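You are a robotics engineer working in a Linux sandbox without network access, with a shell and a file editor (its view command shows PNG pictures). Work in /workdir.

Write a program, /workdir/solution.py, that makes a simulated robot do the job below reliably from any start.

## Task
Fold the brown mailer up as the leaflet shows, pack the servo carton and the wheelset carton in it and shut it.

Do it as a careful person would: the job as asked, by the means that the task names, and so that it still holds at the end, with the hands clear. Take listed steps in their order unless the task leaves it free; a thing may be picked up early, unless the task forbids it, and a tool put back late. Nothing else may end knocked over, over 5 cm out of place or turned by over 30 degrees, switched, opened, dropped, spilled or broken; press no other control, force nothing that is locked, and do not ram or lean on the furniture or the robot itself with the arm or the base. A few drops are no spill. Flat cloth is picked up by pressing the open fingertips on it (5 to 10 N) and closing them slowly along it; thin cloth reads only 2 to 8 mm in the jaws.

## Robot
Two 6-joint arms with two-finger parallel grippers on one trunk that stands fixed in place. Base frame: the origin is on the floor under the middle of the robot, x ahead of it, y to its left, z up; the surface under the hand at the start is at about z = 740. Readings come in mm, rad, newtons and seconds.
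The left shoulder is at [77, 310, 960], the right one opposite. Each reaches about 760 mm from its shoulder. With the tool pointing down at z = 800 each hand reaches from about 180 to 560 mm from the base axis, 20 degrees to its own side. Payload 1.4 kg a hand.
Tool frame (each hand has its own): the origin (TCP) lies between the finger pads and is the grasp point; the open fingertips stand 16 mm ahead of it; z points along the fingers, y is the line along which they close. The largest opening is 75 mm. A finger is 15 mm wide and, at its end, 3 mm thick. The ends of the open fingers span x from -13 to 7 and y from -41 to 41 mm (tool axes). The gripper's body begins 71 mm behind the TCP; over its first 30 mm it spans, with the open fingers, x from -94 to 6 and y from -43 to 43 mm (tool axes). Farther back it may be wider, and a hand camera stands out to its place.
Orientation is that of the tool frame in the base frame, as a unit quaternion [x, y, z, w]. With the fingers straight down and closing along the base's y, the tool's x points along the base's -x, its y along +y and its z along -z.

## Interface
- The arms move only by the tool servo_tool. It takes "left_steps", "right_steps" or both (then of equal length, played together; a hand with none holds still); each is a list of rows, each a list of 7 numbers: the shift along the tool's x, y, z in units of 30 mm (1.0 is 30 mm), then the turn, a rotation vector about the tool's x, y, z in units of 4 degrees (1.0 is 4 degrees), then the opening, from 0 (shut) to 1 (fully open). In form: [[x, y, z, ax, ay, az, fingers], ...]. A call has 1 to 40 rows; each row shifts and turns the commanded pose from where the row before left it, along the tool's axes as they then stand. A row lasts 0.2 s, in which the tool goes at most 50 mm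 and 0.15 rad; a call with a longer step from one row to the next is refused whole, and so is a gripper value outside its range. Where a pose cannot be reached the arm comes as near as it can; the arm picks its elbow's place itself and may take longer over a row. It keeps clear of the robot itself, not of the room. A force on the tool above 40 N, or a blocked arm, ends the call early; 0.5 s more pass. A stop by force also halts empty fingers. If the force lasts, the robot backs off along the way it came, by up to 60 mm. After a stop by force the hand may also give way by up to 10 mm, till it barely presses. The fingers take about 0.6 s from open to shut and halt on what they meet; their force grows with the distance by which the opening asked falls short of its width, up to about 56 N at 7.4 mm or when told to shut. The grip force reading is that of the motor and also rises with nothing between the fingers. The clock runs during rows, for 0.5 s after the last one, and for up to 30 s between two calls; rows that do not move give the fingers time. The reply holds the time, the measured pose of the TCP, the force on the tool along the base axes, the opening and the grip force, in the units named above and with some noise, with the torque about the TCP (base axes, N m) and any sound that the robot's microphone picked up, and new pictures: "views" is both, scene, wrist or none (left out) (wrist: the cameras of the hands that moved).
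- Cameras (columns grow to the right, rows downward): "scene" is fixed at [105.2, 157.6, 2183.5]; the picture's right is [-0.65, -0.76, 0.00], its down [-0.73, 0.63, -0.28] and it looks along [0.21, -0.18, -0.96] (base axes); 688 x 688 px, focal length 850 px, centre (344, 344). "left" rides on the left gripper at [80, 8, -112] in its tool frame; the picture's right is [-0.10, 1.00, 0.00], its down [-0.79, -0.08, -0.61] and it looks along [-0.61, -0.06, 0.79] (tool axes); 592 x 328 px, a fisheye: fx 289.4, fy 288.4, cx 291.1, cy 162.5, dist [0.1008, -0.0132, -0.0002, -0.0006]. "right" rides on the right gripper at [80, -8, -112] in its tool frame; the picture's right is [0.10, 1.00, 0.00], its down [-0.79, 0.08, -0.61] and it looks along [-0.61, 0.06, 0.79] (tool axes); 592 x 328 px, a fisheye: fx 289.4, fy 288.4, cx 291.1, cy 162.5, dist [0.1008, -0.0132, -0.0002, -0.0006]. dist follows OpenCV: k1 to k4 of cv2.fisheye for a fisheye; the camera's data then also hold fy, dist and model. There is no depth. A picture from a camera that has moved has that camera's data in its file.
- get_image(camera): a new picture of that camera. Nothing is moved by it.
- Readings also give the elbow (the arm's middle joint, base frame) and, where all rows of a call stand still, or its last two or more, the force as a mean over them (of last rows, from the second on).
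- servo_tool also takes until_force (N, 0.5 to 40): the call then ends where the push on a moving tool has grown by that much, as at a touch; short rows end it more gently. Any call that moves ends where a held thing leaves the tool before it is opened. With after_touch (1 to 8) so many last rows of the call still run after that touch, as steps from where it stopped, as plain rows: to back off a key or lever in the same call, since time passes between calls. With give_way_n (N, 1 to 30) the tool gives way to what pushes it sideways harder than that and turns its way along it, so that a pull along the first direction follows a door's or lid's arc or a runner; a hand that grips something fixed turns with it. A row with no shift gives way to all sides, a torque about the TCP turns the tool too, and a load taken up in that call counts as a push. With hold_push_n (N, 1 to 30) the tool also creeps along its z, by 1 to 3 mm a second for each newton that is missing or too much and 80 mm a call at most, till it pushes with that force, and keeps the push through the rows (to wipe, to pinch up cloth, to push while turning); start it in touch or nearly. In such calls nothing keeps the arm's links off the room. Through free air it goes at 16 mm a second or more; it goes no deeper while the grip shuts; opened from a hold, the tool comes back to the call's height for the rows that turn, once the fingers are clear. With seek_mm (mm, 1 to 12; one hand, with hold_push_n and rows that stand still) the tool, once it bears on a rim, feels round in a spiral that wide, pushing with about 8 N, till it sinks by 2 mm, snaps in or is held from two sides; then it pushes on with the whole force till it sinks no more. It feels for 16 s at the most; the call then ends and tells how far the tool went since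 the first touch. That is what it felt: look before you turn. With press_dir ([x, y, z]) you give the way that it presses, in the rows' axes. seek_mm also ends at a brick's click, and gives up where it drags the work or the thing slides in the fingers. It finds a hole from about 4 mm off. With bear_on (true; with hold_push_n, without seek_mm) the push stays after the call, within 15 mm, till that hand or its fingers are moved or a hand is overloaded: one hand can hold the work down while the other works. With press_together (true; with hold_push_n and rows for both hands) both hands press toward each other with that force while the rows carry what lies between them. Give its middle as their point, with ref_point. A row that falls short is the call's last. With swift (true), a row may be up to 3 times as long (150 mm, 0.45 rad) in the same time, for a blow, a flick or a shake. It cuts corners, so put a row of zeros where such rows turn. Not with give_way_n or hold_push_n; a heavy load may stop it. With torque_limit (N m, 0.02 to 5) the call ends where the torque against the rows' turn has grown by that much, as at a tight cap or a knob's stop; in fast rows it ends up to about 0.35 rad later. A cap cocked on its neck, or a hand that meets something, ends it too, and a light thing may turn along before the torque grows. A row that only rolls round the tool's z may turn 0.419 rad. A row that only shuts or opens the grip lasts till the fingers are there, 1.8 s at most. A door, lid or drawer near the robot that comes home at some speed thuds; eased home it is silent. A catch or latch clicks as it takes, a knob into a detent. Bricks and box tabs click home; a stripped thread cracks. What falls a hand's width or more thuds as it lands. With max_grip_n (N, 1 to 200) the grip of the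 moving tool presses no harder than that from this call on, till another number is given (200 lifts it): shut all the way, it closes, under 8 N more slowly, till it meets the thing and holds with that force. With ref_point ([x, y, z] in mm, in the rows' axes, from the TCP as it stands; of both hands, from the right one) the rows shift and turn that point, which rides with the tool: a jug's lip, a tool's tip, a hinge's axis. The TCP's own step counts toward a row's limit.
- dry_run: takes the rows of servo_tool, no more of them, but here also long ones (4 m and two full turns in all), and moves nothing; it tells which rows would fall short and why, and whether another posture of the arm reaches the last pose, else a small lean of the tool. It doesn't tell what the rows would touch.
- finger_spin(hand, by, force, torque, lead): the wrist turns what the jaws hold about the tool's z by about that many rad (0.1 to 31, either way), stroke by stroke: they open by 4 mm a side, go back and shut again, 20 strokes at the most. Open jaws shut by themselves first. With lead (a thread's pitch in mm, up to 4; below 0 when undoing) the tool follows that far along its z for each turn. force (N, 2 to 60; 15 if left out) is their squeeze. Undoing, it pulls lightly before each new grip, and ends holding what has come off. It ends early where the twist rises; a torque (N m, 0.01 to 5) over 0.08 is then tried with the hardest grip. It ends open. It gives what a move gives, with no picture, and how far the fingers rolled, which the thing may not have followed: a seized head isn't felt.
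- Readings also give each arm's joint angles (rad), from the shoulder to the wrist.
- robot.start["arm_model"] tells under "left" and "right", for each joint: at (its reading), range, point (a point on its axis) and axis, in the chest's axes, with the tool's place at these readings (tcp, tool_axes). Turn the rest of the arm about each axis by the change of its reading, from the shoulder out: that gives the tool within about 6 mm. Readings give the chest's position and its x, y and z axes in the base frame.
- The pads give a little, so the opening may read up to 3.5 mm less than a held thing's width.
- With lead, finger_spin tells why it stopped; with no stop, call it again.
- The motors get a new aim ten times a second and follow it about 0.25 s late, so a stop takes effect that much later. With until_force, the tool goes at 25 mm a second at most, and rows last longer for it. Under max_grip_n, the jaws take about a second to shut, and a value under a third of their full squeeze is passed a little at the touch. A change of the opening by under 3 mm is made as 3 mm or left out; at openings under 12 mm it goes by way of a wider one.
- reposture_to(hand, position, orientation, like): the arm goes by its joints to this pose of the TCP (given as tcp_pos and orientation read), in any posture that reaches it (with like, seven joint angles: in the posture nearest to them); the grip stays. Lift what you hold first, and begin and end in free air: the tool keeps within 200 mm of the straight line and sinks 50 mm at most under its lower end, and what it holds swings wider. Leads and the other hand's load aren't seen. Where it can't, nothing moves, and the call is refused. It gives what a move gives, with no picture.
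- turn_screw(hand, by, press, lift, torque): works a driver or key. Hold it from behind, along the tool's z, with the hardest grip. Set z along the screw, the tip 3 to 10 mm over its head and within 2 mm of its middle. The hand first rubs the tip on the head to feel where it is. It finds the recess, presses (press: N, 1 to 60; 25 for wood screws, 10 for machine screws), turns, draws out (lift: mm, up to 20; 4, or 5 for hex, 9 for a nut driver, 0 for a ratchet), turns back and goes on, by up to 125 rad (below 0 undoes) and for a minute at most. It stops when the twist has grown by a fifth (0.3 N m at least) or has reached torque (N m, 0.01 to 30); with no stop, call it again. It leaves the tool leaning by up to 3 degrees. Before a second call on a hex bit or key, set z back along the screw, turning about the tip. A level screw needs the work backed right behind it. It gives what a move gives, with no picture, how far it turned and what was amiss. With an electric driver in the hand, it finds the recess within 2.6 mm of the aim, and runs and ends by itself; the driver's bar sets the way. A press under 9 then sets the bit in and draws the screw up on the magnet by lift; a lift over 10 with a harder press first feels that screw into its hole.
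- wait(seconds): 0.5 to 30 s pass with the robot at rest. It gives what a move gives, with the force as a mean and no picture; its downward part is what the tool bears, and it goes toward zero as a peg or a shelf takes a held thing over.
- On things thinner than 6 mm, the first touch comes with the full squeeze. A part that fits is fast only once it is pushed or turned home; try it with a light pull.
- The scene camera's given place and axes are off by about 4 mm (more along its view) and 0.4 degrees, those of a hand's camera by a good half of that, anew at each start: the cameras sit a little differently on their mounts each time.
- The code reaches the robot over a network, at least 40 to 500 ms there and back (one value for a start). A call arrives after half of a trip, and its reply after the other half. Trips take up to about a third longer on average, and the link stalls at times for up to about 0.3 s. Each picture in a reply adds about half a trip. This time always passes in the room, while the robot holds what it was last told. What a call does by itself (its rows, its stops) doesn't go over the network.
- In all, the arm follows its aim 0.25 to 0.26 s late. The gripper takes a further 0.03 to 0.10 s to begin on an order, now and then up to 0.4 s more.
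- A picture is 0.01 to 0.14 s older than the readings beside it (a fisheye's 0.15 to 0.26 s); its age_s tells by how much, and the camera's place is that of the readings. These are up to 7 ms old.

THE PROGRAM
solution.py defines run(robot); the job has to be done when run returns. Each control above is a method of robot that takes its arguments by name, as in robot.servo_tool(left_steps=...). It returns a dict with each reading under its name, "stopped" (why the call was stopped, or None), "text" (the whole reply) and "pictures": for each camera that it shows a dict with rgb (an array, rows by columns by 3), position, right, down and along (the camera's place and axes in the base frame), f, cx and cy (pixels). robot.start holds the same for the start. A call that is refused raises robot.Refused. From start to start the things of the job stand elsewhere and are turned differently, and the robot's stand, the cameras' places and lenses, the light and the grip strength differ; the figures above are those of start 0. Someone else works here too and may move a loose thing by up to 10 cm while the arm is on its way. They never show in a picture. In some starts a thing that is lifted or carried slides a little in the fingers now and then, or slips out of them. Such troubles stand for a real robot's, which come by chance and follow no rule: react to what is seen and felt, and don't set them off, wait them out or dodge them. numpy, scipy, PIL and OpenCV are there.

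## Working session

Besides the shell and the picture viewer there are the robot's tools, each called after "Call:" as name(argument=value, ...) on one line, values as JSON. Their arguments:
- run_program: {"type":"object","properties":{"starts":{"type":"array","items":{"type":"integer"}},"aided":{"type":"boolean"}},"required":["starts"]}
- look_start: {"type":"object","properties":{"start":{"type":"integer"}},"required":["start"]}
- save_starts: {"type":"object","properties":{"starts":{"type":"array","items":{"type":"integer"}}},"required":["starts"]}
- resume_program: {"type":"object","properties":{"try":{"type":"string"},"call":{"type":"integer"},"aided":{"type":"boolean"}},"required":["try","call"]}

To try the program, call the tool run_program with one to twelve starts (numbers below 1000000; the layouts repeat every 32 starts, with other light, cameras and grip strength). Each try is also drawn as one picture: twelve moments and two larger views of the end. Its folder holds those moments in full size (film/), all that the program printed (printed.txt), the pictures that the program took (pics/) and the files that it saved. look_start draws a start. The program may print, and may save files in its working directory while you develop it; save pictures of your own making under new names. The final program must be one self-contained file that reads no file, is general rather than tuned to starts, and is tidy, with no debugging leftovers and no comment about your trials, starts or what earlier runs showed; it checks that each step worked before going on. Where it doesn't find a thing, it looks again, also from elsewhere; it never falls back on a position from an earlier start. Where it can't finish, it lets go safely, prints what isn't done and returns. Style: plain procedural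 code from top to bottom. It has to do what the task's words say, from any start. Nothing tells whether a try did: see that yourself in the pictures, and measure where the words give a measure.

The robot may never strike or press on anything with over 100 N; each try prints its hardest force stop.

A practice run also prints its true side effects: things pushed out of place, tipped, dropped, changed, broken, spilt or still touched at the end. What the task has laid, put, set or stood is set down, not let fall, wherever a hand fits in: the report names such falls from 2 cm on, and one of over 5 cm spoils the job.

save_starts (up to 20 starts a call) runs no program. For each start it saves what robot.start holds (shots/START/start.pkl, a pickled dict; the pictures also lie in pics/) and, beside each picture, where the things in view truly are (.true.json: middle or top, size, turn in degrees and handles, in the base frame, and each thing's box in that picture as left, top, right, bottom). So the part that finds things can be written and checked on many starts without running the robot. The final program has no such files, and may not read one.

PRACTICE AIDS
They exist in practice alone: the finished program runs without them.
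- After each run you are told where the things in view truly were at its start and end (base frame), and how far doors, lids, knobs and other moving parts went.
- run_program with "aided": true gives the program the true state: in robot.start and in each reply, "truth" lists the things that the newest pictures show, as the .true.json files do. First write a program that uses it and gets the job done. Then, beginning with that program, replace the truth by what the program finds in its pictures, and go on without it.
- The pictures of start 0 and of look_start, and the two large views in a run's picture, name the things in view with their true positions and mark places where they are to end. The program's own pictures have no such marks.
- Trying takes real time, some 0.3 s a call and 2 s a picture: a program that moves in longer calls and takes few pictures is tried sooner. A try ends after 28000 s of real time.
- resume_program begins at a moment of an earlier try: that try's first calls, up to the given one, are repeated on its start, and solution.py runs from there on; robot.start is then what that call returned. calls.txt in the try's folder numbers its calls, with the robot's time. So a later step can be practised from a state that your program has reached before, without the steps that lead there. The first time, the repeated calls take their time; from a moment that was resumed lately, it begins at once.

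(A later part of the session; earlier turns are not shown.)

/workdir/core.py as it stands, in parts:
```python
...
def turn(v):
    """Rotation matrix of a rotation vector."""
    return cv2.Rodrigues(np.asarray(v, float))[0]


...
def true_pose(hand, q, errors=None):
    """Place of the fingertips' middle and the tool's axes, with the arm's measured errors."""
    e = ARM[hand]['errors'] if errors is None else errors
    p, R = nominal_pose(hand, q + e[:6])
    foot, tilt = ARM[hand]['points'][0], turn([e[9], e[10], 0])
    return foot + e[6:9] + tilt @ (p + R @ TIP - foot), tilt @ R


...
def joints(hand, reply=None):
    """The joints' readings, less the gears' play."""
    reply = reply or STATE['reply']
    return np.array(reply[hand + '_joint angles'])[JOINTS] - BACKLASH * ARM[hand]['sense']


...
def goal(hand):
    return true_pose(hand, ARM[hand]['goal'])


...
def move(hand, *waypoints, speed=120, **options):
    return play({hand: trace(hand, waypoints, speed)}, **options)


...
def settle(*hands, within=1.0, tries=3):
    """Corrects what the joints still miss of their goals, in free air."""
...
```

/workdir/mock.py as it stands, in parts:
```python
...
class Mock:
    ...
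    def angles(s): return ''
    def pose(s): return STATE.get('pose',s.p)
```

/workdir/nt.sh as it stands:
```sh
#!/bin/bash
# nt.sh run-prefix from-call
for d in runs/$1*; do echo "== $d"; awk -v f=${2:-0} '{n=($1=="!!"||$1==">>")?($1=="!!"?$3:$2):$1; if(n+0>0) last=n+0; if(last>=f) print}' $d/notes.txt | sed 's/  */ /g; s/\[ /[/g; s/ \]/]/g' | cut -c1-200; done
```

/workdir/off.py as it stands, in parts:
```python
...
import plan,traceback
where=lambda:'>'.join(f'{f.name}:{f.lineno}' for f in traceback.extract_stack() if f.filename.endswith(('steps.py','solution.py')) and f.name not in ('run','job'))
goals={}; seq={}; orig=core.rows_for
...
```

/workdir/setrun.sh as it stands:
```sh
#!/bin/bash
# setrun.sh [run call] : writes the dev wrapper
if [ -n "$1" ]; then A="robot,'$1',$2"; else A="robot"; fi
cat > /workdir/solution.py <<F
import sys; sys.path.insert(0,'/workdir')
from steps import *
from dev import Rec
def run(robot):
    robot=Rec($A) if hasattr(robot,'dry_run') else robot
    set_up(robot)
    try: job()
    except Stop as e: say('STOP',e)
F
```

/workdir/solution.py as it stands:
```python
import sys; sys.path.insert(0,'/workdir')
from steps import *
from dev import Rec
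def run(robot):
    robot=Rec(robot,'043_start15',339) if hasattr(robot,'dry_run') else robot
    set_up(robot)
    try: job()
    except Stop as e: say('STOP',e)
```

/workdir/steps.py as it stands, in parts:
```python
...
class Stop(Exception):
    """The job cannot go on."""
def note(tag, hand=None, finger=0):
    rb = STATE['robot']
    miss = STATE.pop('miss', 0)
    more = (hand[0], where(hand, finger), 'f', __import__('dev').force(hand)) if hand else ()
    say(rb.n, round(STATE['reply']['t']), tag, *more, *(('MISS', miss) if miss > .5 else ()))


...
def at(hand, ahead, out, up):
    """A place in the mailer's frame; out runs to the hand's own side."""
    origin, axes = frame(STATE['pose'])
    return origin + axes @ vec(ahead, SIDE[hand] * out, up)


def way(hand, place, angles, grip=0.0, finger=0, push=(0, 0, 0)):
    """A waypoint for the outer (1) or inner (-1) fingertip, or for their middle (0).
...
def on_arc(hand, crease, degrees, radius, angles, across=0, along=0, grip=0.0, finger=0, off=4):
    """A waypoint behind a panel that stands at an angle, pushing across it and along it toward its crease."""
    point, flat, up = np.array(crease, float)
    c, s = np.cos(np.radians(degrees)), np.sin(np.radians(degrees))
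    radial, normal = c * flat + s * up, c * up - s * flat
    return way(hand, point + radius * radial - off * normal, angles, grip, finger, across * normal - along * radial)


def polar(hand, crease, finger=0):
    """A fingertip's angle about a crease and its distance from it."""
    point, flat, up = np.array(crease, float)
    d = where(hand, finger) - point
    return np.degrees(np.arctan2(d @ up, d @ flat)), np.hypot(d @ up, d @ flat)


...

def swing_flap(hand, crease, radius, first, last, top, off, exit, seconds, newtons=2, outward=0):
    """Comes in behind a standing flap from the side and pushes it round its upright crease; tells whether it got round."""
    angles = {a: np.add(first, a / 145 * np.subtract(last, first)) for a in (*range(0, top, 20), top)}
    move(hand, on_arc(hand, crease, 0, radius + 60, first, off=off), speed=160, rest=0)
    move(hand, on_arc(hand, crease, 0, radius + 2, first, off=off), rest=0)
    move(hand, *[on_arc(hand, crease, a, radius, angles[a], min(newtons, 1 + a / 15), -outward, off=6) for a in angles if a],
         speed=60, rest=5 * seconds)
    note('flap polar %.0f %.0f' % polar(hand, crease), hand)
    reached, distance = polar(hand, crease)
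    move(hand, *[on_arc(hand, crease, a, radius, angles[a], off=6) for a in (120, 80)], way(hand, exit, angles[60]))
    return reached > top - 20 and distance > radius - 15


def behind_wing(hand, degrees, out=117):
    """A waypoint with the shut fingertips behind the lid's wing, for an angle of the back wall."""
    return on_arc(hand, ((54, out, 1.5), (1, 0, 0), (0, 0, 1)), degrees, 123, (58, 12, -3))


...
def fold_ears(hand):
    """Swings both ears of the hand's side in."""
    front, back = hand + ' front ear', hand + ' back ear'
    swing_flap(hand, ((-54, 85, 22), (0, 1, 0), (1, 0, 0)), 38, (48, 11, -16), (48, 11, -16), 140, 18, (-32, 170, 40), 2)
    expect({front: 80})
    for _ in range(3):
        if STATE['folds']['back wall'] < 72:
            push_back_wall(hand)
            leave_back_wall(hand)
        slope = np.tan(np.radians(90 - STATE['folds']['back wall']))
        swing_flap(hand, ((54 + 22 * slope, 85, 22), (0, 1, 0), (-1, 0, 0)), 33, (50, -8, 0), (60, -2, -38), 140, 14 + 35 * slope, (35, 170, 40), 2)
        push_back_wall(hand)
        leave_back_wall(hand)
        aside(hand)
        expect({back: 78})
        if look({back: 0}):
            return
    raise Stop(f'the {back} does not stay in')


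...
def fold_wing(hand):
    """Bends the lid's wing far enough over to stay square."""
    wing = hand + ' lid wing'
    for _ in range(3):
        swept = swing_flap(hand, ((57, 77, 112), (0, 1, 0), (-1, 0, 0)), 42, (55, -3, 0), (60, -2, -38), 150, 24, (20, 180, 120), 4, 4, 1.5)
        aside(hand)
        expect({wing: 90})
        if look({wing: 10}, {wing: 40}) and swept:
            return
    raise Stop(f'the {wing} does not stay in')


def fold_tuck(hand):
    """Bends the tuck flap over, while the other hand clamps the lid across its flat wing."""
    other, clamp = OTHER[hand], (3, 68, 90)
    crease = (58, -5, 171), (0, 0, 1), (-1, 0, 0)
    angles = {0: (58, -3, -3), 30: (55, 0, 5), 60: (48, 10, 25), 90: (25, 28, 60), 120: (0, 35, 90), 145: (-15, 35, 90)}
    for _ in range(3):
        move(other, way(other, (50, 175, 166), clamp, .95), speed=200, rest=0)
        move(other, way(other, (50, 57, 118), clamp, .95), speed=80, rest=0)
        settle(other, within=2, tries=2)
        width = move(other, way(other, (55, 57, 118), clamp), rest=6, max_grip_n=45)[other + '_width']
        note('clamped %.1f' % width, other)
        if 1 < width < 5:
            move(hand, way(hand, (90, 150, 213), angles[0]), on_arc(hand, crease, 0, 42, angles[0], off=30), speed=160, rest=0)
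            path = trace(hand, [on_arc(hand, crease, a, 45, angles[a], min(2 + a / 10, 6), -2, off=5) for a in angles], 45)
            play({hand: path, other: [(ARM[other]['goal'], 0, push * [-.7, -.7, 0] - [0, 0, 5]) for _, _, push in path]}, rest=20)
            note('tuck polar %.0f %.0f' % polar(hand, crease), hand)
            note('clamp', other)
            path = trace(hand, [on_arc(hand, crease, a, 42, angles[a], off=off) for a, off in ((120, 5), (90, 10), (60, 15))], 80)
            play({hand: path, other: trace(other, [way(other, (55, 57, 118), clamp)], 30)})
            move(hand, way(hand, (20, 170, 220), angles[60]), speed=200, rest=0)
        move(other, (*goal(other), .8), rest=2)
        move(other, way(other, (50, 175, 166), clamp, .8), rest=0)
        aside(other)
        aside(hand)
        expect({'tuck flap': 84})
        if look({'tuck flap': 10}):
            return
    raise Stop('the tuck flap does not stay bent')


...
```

```bash
cd /workdir && ./nt.sh 046 340 | cut -c1-150; python3 sheet.py 046_start15 395 440 s 6
```

```text
== runs/046_start15
347 727 pinched 2.7 r [-53.2 49.1 49.3] f [0.2 -0.3 -0.3]
353 look [417. -0.8 0.] err [-7. 0.2 0.] wrong 90 [] bw=85 l=0 llw=17 rlw=3 | BW=90.4 FW=89.9 LBE=89.5 LIW=89.4 LLW=16.4 LOW=89.6 LWT=89.9 lid=-6.1 RI
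356 ~ BW=89 L=-9 LLW=13
356 744 flap polar 155 40 l [40.3 41.1 122.4] f [0.8 -1.6 -0.]
357 ~ L=-6 LLW=16
359 look [422.6 -0.8 -1.] err [-2.4 0.2 -0.] wrong 83 [-4025, -3994] bw=85 l=0 rlw=5 llw=22 | BW=89.4 FW=89.8 LBE=89.5 LIW=89.4 LLW=16.4 LOW=89.6 LWT=
362 ~ L=-10 LLW=10
362 761 flap polar 155 40 l [40.3 41.1 122.6] f [1.1 -1.9 -0.4]
363 ~ L=-6 LLW=16
365 look [422.6 -1.3 -1.9] err [-3.4 0.7 0.1] wrong 102 [-4051, -4007] bw=84 l=0 rlw=4 llw=20 | BW=89.1 FW=89.8 LBE=89.5 LIW=89.5 LLW=16.4 LOW=89.6 LW
368 ~ L=-10 LLW=10
368 777 flap polar 155 39 l [40.5 41.3 123.] f [1. -1.9 -0.5]
369 ~ L=-6 LLW=16
371 look [423.4 -1.8 -1.9] err [-3.6 0.2 0.1] wrong 168 [-4105, -4062] bw=84 l=0 rlw=5 llw=21 | BW=89.0 FW=89.8 LBE=89.5 LIW=89.5 LLW=16.4 LOW=89.6 LW
STOP the left lid wing does not stay inTraceback (most recent call last):
  File "/workdir/sheet.py", line 21, in <module>
    T+=[T[0]*0]*(-len(T)%cols)
        ~^^^
IndexError: list index out of range
```

View /workdir/v/a.png

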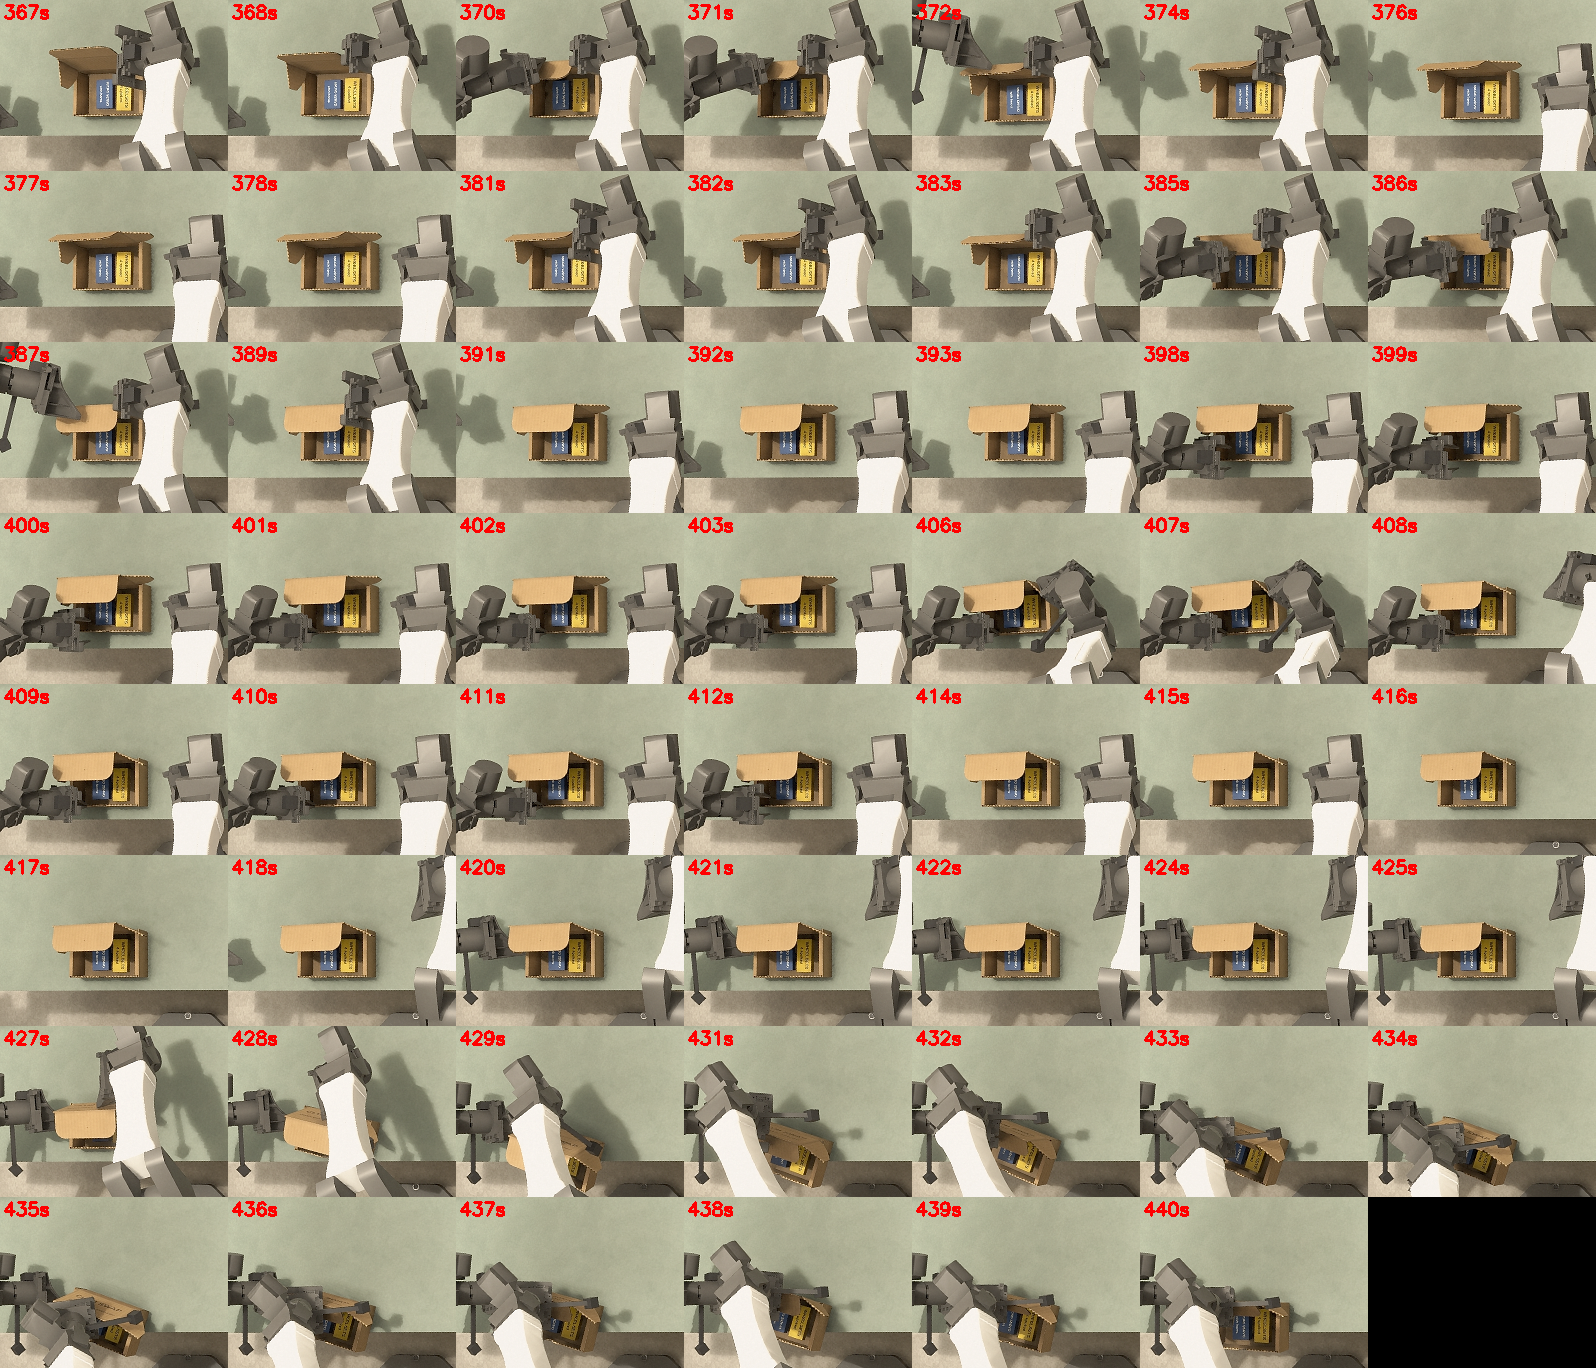

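```bash
cd /workdir && python3 - <<'E'
s=open('steps.py').read()
old="""    move(hand, *[on_arc(hand, crease, a, radius, angles[a], min(newtons, 1 + a / 15), -outward, off=6) for a in angles if a],
         speed=60, rest=5 * seconds)
"""
new="""    if newtons > 2:
        note('start polar %.0f %.0f' % polar(hand, crease), hand)
        for a in list(angles)[1:]:
            move(hand, on_arc(hand, crease, a, radius, angles[a], min(newtons, 1 + a / 15), -outward, off=6), speed=60)
            note('%d polar %.0f %.0f %s' % (a, *polar(hand, crease), STATE['robot'].pose()), hand)
        raise Stop('x')
"""+old
s=s.replace(old,new)
open('steps.py','w').write(s)
E
./setrun.sh 046_start15 353
```

```text
(no output)
```

Call:
resume_program(try="046_start15", call=353, aided=true)

```text
start 15: the program ran to its end; ended at 776 s after 10 calls; force stops 0; side effects: swap box front is still touched; swap box left dust is still touched; picture: runs/047_start15/film.png
truly, at the start (base frame, mm): brown mailer middle [466.0, -48.0, 741.0], turned -102.0 degrees; servo carton middle [497.0, 254.0, 750.0], turned 159.0 degrees; brown mailer inside top [470.0, -49.0, 743.0], turned -102.0 degrees; wheelset carton middle [537.0, -374.0, 749.0], turned 172.0 degrees; brown mailer left front ear middle [407.0, 76.0, 741.0], turned to -0.0 degrees (shut 90.0, open 0.0); brown mailer front wall middle [382.0, -30.0, 741.0], turned to 0.0 degrees (shut 90.0, open 0.0); brown mailer left outer wall middle [492.0, 70.0, 741.0], turned to -0.0 degrees (shut 90.0, open 0.0); brown mailer left wall top middle [500.0, 105.0, 741.0], turned to 0.0 degrees (shut 90.0, open 0.0); brown mailer left inner wall middle [508.0, 139.0, 741.0], turned to 0.0 degrees (shut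 90.0, open 0.0); brown mailer right front ear middle [360.0, -136.0, 741.0], turned to -0.0 degrees (shut 90.0, open 0.0); brown mailer left back ear middle [573.0, 40.0, 741.0], turned to 0.0 degrees (shut 90.0, open 0.0); brown mailer back wall middle [551.0, -67.0, 741.0], turned to -0.0 degrees (shut 90.0, open 0.0); brown mailer right outer wall middle [440.0, -167.0, 741.0], turned to -0.0 degrees (shut 90.0, open 0.0); brown mailer right inner wall middle [425.0, -236.0, 741.0], turned to 0.0 degrees (shut 90.0, open 0.0); brown mailer right wall top middle [433.0, -202.0, 741.0], turned to 0.0 degrees (shut 90.0, open 0.0); brown mailer right back ear middle [526.0, -173.0, 741.0], turned to 0.0 degrees (shut 90.0, open 0.0)
truly, at the end (base frame, mm): brown mailer middle [425.0, -1.0, 741.0], turned -91.0 degrees; servo carton middle [424.0, 27.0, 753.0], turned 180.0 degrees; brown mailer inside top [429.0, -1.0, 743.0], turned -91.0 degrees; wheelset carton middle [422.0, -25.0, 752.0], turned 178.0 degrees; brown mailer left lid wing middle [485.0, 99.0, 859.0], turned to 11.4 degrees (shut 90.0, open 0.0); brown mailer right wall top middle [424.0, -86.0, 807.0], turned to 79.6 degrees (shut 90.0, open 0.0); brown mailer front wall middle [371.0, 0.0, 774.0], turned to 89.8 degrees (shut 90.0, open 0.0); brown mailer right inner wall middle [424.0, -82.0, 776.0], turned to 99.6 degrees (shut 90.0, open 0.0); brown mailer lid middle [488.0, -2.0, 858.0], turned to -8.7 degrees (shut 90.0, open 0.0); brown mailer right outer wall middle [424.0, -89.0, 774.0], turned to 89.7 degrees (shut 90.0, open 0.0); brown mailer left wall top middle [426.0, 85.0, 807.0], turned to 89.9 degrees (shut 90.0, open 0.0); brown mailer tuck flap middle [502.0, -2.0, 938.0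], turned to -1.1 degrees (shut 90.0, open 0.0); brown mailer left back ear middle [457.0, 84.0, 773.0], turned to 89.5 degrees (shut 90.0, open 0.0); brown mailer left inner wall middle [426.0, 81.0, 775.0], turned to 89.5 degrees (shut 90.0, open 0.0); brown mailer left outer wall middle [426.0, 88.0, 774.0], turned to 89.6 degrees (shut 90.0, open 0.0); brown mailer back wall middle [479.0, -1.0, 774.0], turned to 89.4 degrees (shut 90.0, open 0.0)
truly, parts that move: brown mailer left front ear turns from 90 (shut) to 0 (open) degrees: -0 at the start, -0 to 89.5 on the way, 89.5 at the end; brown mailer front wall turns from 90 (shut) to 0 (open) degrees: 0 at the start, 0 to 90 on the way, 89.8 at the end; brown mailer left outer wall turns from 90 (shut) to 0 (open) degrees: -0 at the start, -0 to 89.6 on the way, 89.6 at the end; brown mailer left wall top turns from 90 (shut) to 0 (open) degrees: 0 at the start, 0 to 89.9 on the way, 89.9 at the end; brown mailer left inner wall turns from 90 (shut) to 0 (open) degrees: 0 at the start, 0 to 89.5 on the way, 89.5 at the end; brown mailer right front ear turns from 90 (shut) to 0 (open) degrees: -0 at the start, -0 to 89.5 on the way, 89.5 at the end; brown mailer left back ear turns from 90 (shut) to 0 (open) degrees: 0 at the start, 0 to 89.5 on the way, 89.5 at the end; brown mailer back wall turns from 90 (shut) to 0 (open) degrees: -0 at the start, -0 to 90.4 on the way, 89.4 at the end
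```

```bash
cd /workdir && ./nt.sh 047 353 | cut -c1-150; python3 sheet.py 047_start15 354 361 sl 4
```

```text
== runs/047_start15
353 look [417. -0.8 0.] err [-7. 0.2 0.] wrong 90 [] bw=85 l=0 llw=17 rlw=3 | BW=90.4 FW=89.9 LBE=89.5 LIW=89.4 LLW=16.4 LOW=89.6 LWT=89.9 lid=-6.1 RI
355 765 start polar -26 49 l [78. 120.9 108.1] f [1.1 0.1 0.7]
356 ~ LLW=39
356 767 20 polar 28 46 [424. 0. 0.] l [35.5 117.8 104.6] f [-0.1 0.8 1.4]
357 ~ LLW=23
357 768 40 polar 53 55 [424. 0. 0.] l [13.7 110.2 105.] f [0.6 -1.1 1.4]
358 769 60 polar 70 56 [424. 0. 0.] l [4. 96.1 108.5] f [0.6 -1.5 0.5]
359 771 80 polar 87 58 [424. 0. 0.] l [-0.9 79.7 113.4] f [0.9 -1.2 -0.1]
360 772 100 polar 101 56 [424. 0. 0.] l [2.3 65.9 115.6] f [1.3 -2. -0.3]
361 ~ LLW=20
361 773 120 polar 119 49 [425. 0. 0.] l [13.9 53.4 117.3] f [1.8 -2.8 -0.6]
362 ~ L=-8 LLW=16
362 774 140 polar 138 41 [425. -1. -1.] l [29.8 46.5 117.4] f [2.1 -3.6 -0.5]
363 ~ LLW=12
363 776 150 polar 153 38 [425. -1. -1.] l [39.8 43. 119.7] f [1.9 -3.2 -0.8]
STOP x
```

View /workdir/v/a.png

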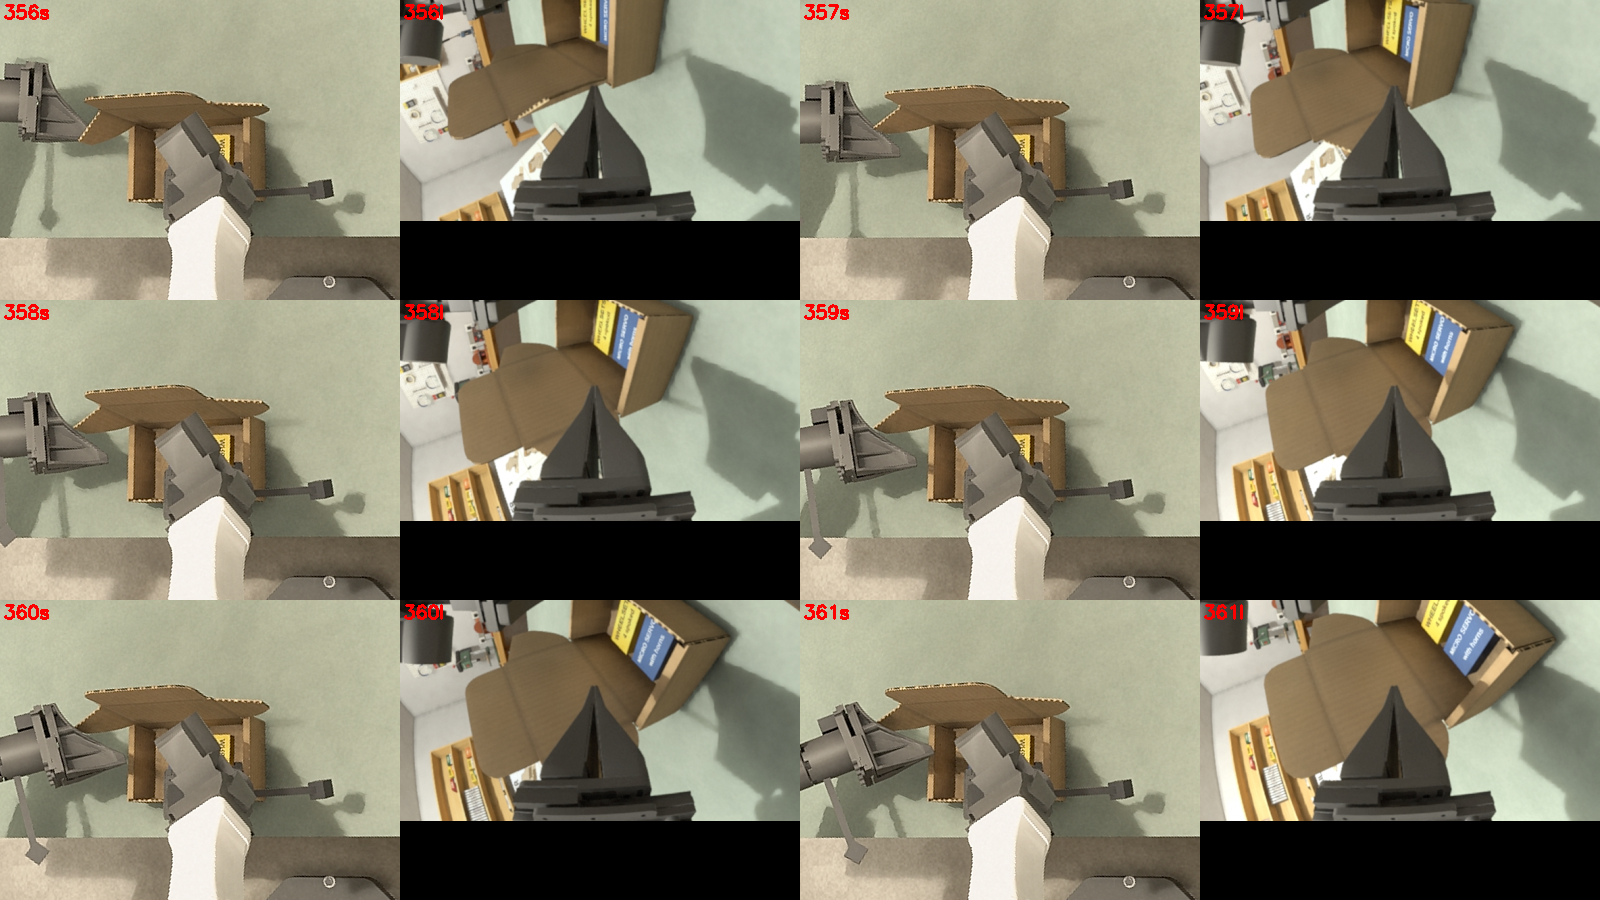

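```bash
cd /workdir && python3 - <<'E'
s=open('steps.py').read()
a=s.index("def swing_flap("); b=s.index("def behind_wing")
s=s[:a]+'''def swing_flap(hand, crease, radius, attitudes, off, exit, newtons, seconds):
    """Comes in behind a standing flap from the side and pushes it round its crease; tells whether it got round.

    Stage by stage, the fingertip makes up for what it has trailed and for what the holding hand has given way."""
    def stage(degrees, force=0, off=6):
        angles = [np.interp(degrees, list(attitudes), column) for column in np.transpose(list(attitudes.values()))]
        return on_arc(hand, crease, degrees, radius, angles, force, off=off)

    def give(p):
        now, axes_now = true_pose(other, joints(other))
        return now + axes_now @ axes.T @ (p - start) - p

    other, top = OTHER[hand], max(attitudes)
    p, R = stage(0, off=off)[:2]
    move(hand, (at(hand, *(STATE_LOCAL)), R, 0), speed=160, rest=0)
    move(hand, stage(0, off=off), rest=0)
    settle(hand, within=3, tries=2)
    start, axes = true_pose(other, joints(other))
    hinge, lead = np.cross(*(at(hand, *way_out) - at(hand, 0, 0, 0) for way_out in crease[1:])), np.zeros(3)
    for degrees in np.linspace(0, top, 9)[1:]:
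        p, R, grip, push = stage(degrees, min(newtons, degrees / 15))
        lead = turn(hinge * np.radians(top / 8)) @ lead
        move(hand, (p + give(p) + lead, R, grip, push), speed=70)
        short = p + give(p) - tip(hand)
        lead = np.clip(lead + .7 * short, -16, 16)
        note('%d polar %.0f %.0f short %s lead %s give %s' % (degrees, *polar(hand, crease), short, lead, give(p)))
    move(hand, (p + give(p) + lead, R, grip, push), rest=5 * seconds)
    note('flap polar %.0f %.0f' % polar(hand, crease), hand)
    swept = np.linalg.norm(p + give(p) - tip(hand)) < 14
    move(hand, stage(top - 25), stage(80, off=10), (at(hand, *exit), stage(60)[1]))
    return swept


'''.replace("""    p, R = stage(0, off=off)[:2]
    move(hand, (at(hand, *(STATE_LOCAL)), R, 0), speed=160, rest=0)
""","""    p, R = stage(0, off=off)[:2]
    move(hand, (p + at(hand, 0, entry, 0) - at(hand, 0, 0, 0), R, 0), speed=160, rest=0)
""").replace("attitudes, off, exit,","attitudes, entry, off, exit,")+s[b:]
s=s.replace("""    swing_flap(hand, ((-54, 85, 22), (0, 1, 0), (1, 0, 0)), 38, (48, 11, -16), (48, 11, -16), 140, 18, (-32, 170, 40), 2)
""","""    swing_flap(hand, ((-54, 85, 22), (0, 1, 0), (1, 0, 0)), 36, {0: (48, 11, -16), 140: (48, 11, -16)}, 60, 18, (-32, 170, 40), 2, 1)
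""")
s=s.replace("""33, (50, -8, 0), (60, -2, -38), 140, 14 + 35 * slope, (35, 170, 40), 2)""","""33, {0: (50, -8, 0), 140: (60, -2, -37)}, 60, 14 + 35 * slope, (35, 170, 40), 2, 1)""")
s=s.replace("""((57, 77, 112), (0, 1, 0), (-1, 0, 0)), 42, (55, -3, 0), (60, -2, -38), 150, 24, (20, 180, 120), 4, 4, 1.5)""","""((57, 77, 118), (0, 1, 0), (-1, 0, 0)), 37, {0: (55, -3, 0), 155: (60, -2, -38)}, 60, 24, (20, 180, 125), 2.5, 4)""")
a=s.index("            move(hand, way(hand, (90, 150, 213)"); b=s.index("        move(other, (*goal(other), .8), rest=2)")
s=s[:a]+'''            move(other, way(other, (55, 57, 118), clamp, push=(0, 0, -6)))
            swept = swing_flap(hand, crease, 44, angles, 150, 28, (20, 170, 220), 4, 4)
            move(other, way(other, (55, 57, 118), clamp))
'''+s[b:]
s=s.replace("145: (-15, 35, 90)}","142: (-15, 35, 90)}")
open('steps.py','w').write(s)
E
grep -n "def fold_tuck" -A28 steps.py; python3 off.py 395,34,-73 | grep "MISS\|BODY\|GAP\|STOP\|^t\|fold_wing\|fold_tuck" | cut -c1-160
```

```text
648:def fold_tuck(hand):
649-    """Bends the tuck flap over, while the other hand clamps the lid across its flat wing."""
650-    other, clamp = OTHER[hand], (3, 68, 90)
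651-    crease = (58, -5, 171), (0, 0, 1), (-1, 0, 0)
652-    angles = {0: (58, -3, -3), 30: (55, 0, 5), 60: (48, 10, 25), 90: (25, 28, 60), 120: (0, 35, 90), 142: (-15, 35, 90)}
653-    for _ in range(3):
654-        move(other, way(other, (50, 175, 166), clamp, .95), speed=200, rest=0)
655-        move(other, way(other, (50, 57, 118), clamp, .95), speed=80, rest=0)
656-        settle(other, within=2, tries=2)
657-        width = move(other, way(other, (55, 57, 118), clamp), rest=6, max_grip_n=45)[other + '_width']
658-        note('clamped %.1f' % width, other)
659-        if 1 < width < 5:
660-            move(other, way(other, (55, 57, 118), clamp, push=(0, 0, -6)))
661-            swept = swing_flap(hand, crease, 44, angles, 150, 28, (20, 170, 220), 4, 4)
662-            move(other, way(other, (55, 57, 118), clamp))
663-        move(other, (*goal(other), .8), rest=2)
664-        move(other, way(other, (50, 175, 166), clamp, .8), rest=0)
665-        aside(other)
666-        aside(hand)
667-        expect({'tuck flap': 84})
668-        if look({'tuck flap': 10}):
669-            return
670-    raise Stop('the tuck flap does not stay bent')
671-
672-
673-def on_lid(lid, radius, tuck=None, off=3):
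674-    """A place (ahead, up) on the lid's outer face, or on the tuck flap's."""
675-    def along(degrees):
676-        return vec(-np.sin(np.radians(degrees)), np.cos(np.radians(degrees)))
212 GAP fold_side:518>roll_side:473 13.8 tool/tool row 20/23
261 HIT fold_wing:640>swing_flap:394 l.fin:LLW1@0/1
262 HIT fold_wing:640>swing_flap:394 l.fin:LLW0@0/1
263 HIT fold_wing:640>swing_flap:394 l.fin:LLW0@0/1
264 HIT fold_wing:640>swing_flap:394 l.fin:LLW1@0/1
266 HIT fold_wing:640>swing_flap:394 l.fin:LLW1@0/1
267 HIT fold_wing:640>swing_flap:394 l.fin:LLW0@0/1
268 HIT fold_wing:640>swing_flap:398 l.fin:LLW0@0/1
269 HIT fold_wing:640>swing_flap:401 l.fin:LLW0@2/9
276 HIT fold_tuck:655 r.body:RLW6@7/8
277 HIT fold_tuck:657 r.fin:lid0@0/1 r.fin:RLW0@0/1 r.body:RLW6@0/1
278 HIT fold_tuck:663 r.body:RLW6@0/1
294 HIT fold_wing:640>swing_flap:394 r.fin:RLW1@0/1
295 HIT fold_wing:640>swing_flap:394 r.fin:RLW0@0/1
296 HIT fold_wing:640>swing_flap:394 r.fin:RLW0@0/1
297 HIT fold_wing:640>swing_flap:394 r.fin:RLW1@0/1
299 HIT fold_wing:640>swing_flap:394 r.fin:RLW1@0/1
300 HIT fold_wing:640>swing_flap:394 r.fin:RLW0@0/1
301 HIT fold_wing:640>swing_flap:398 r.fin:RLW0@0/1
302 HIT fold_wing:640>swing_flap:401 r.fin:RLW0@2/9
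315 625 pinned l [ 0.4 83.3 69.4] f [ -0.1  -2.9 -16.8] MISS 5.4
317 630 lid 15 [417.   0.   0.] pin [ 0.4 83.3 69.4] r [ 37.7  26.  151.8] f [-1.6 -0.3 -0.2] MISS 1.8
t 669.0000000000001
```

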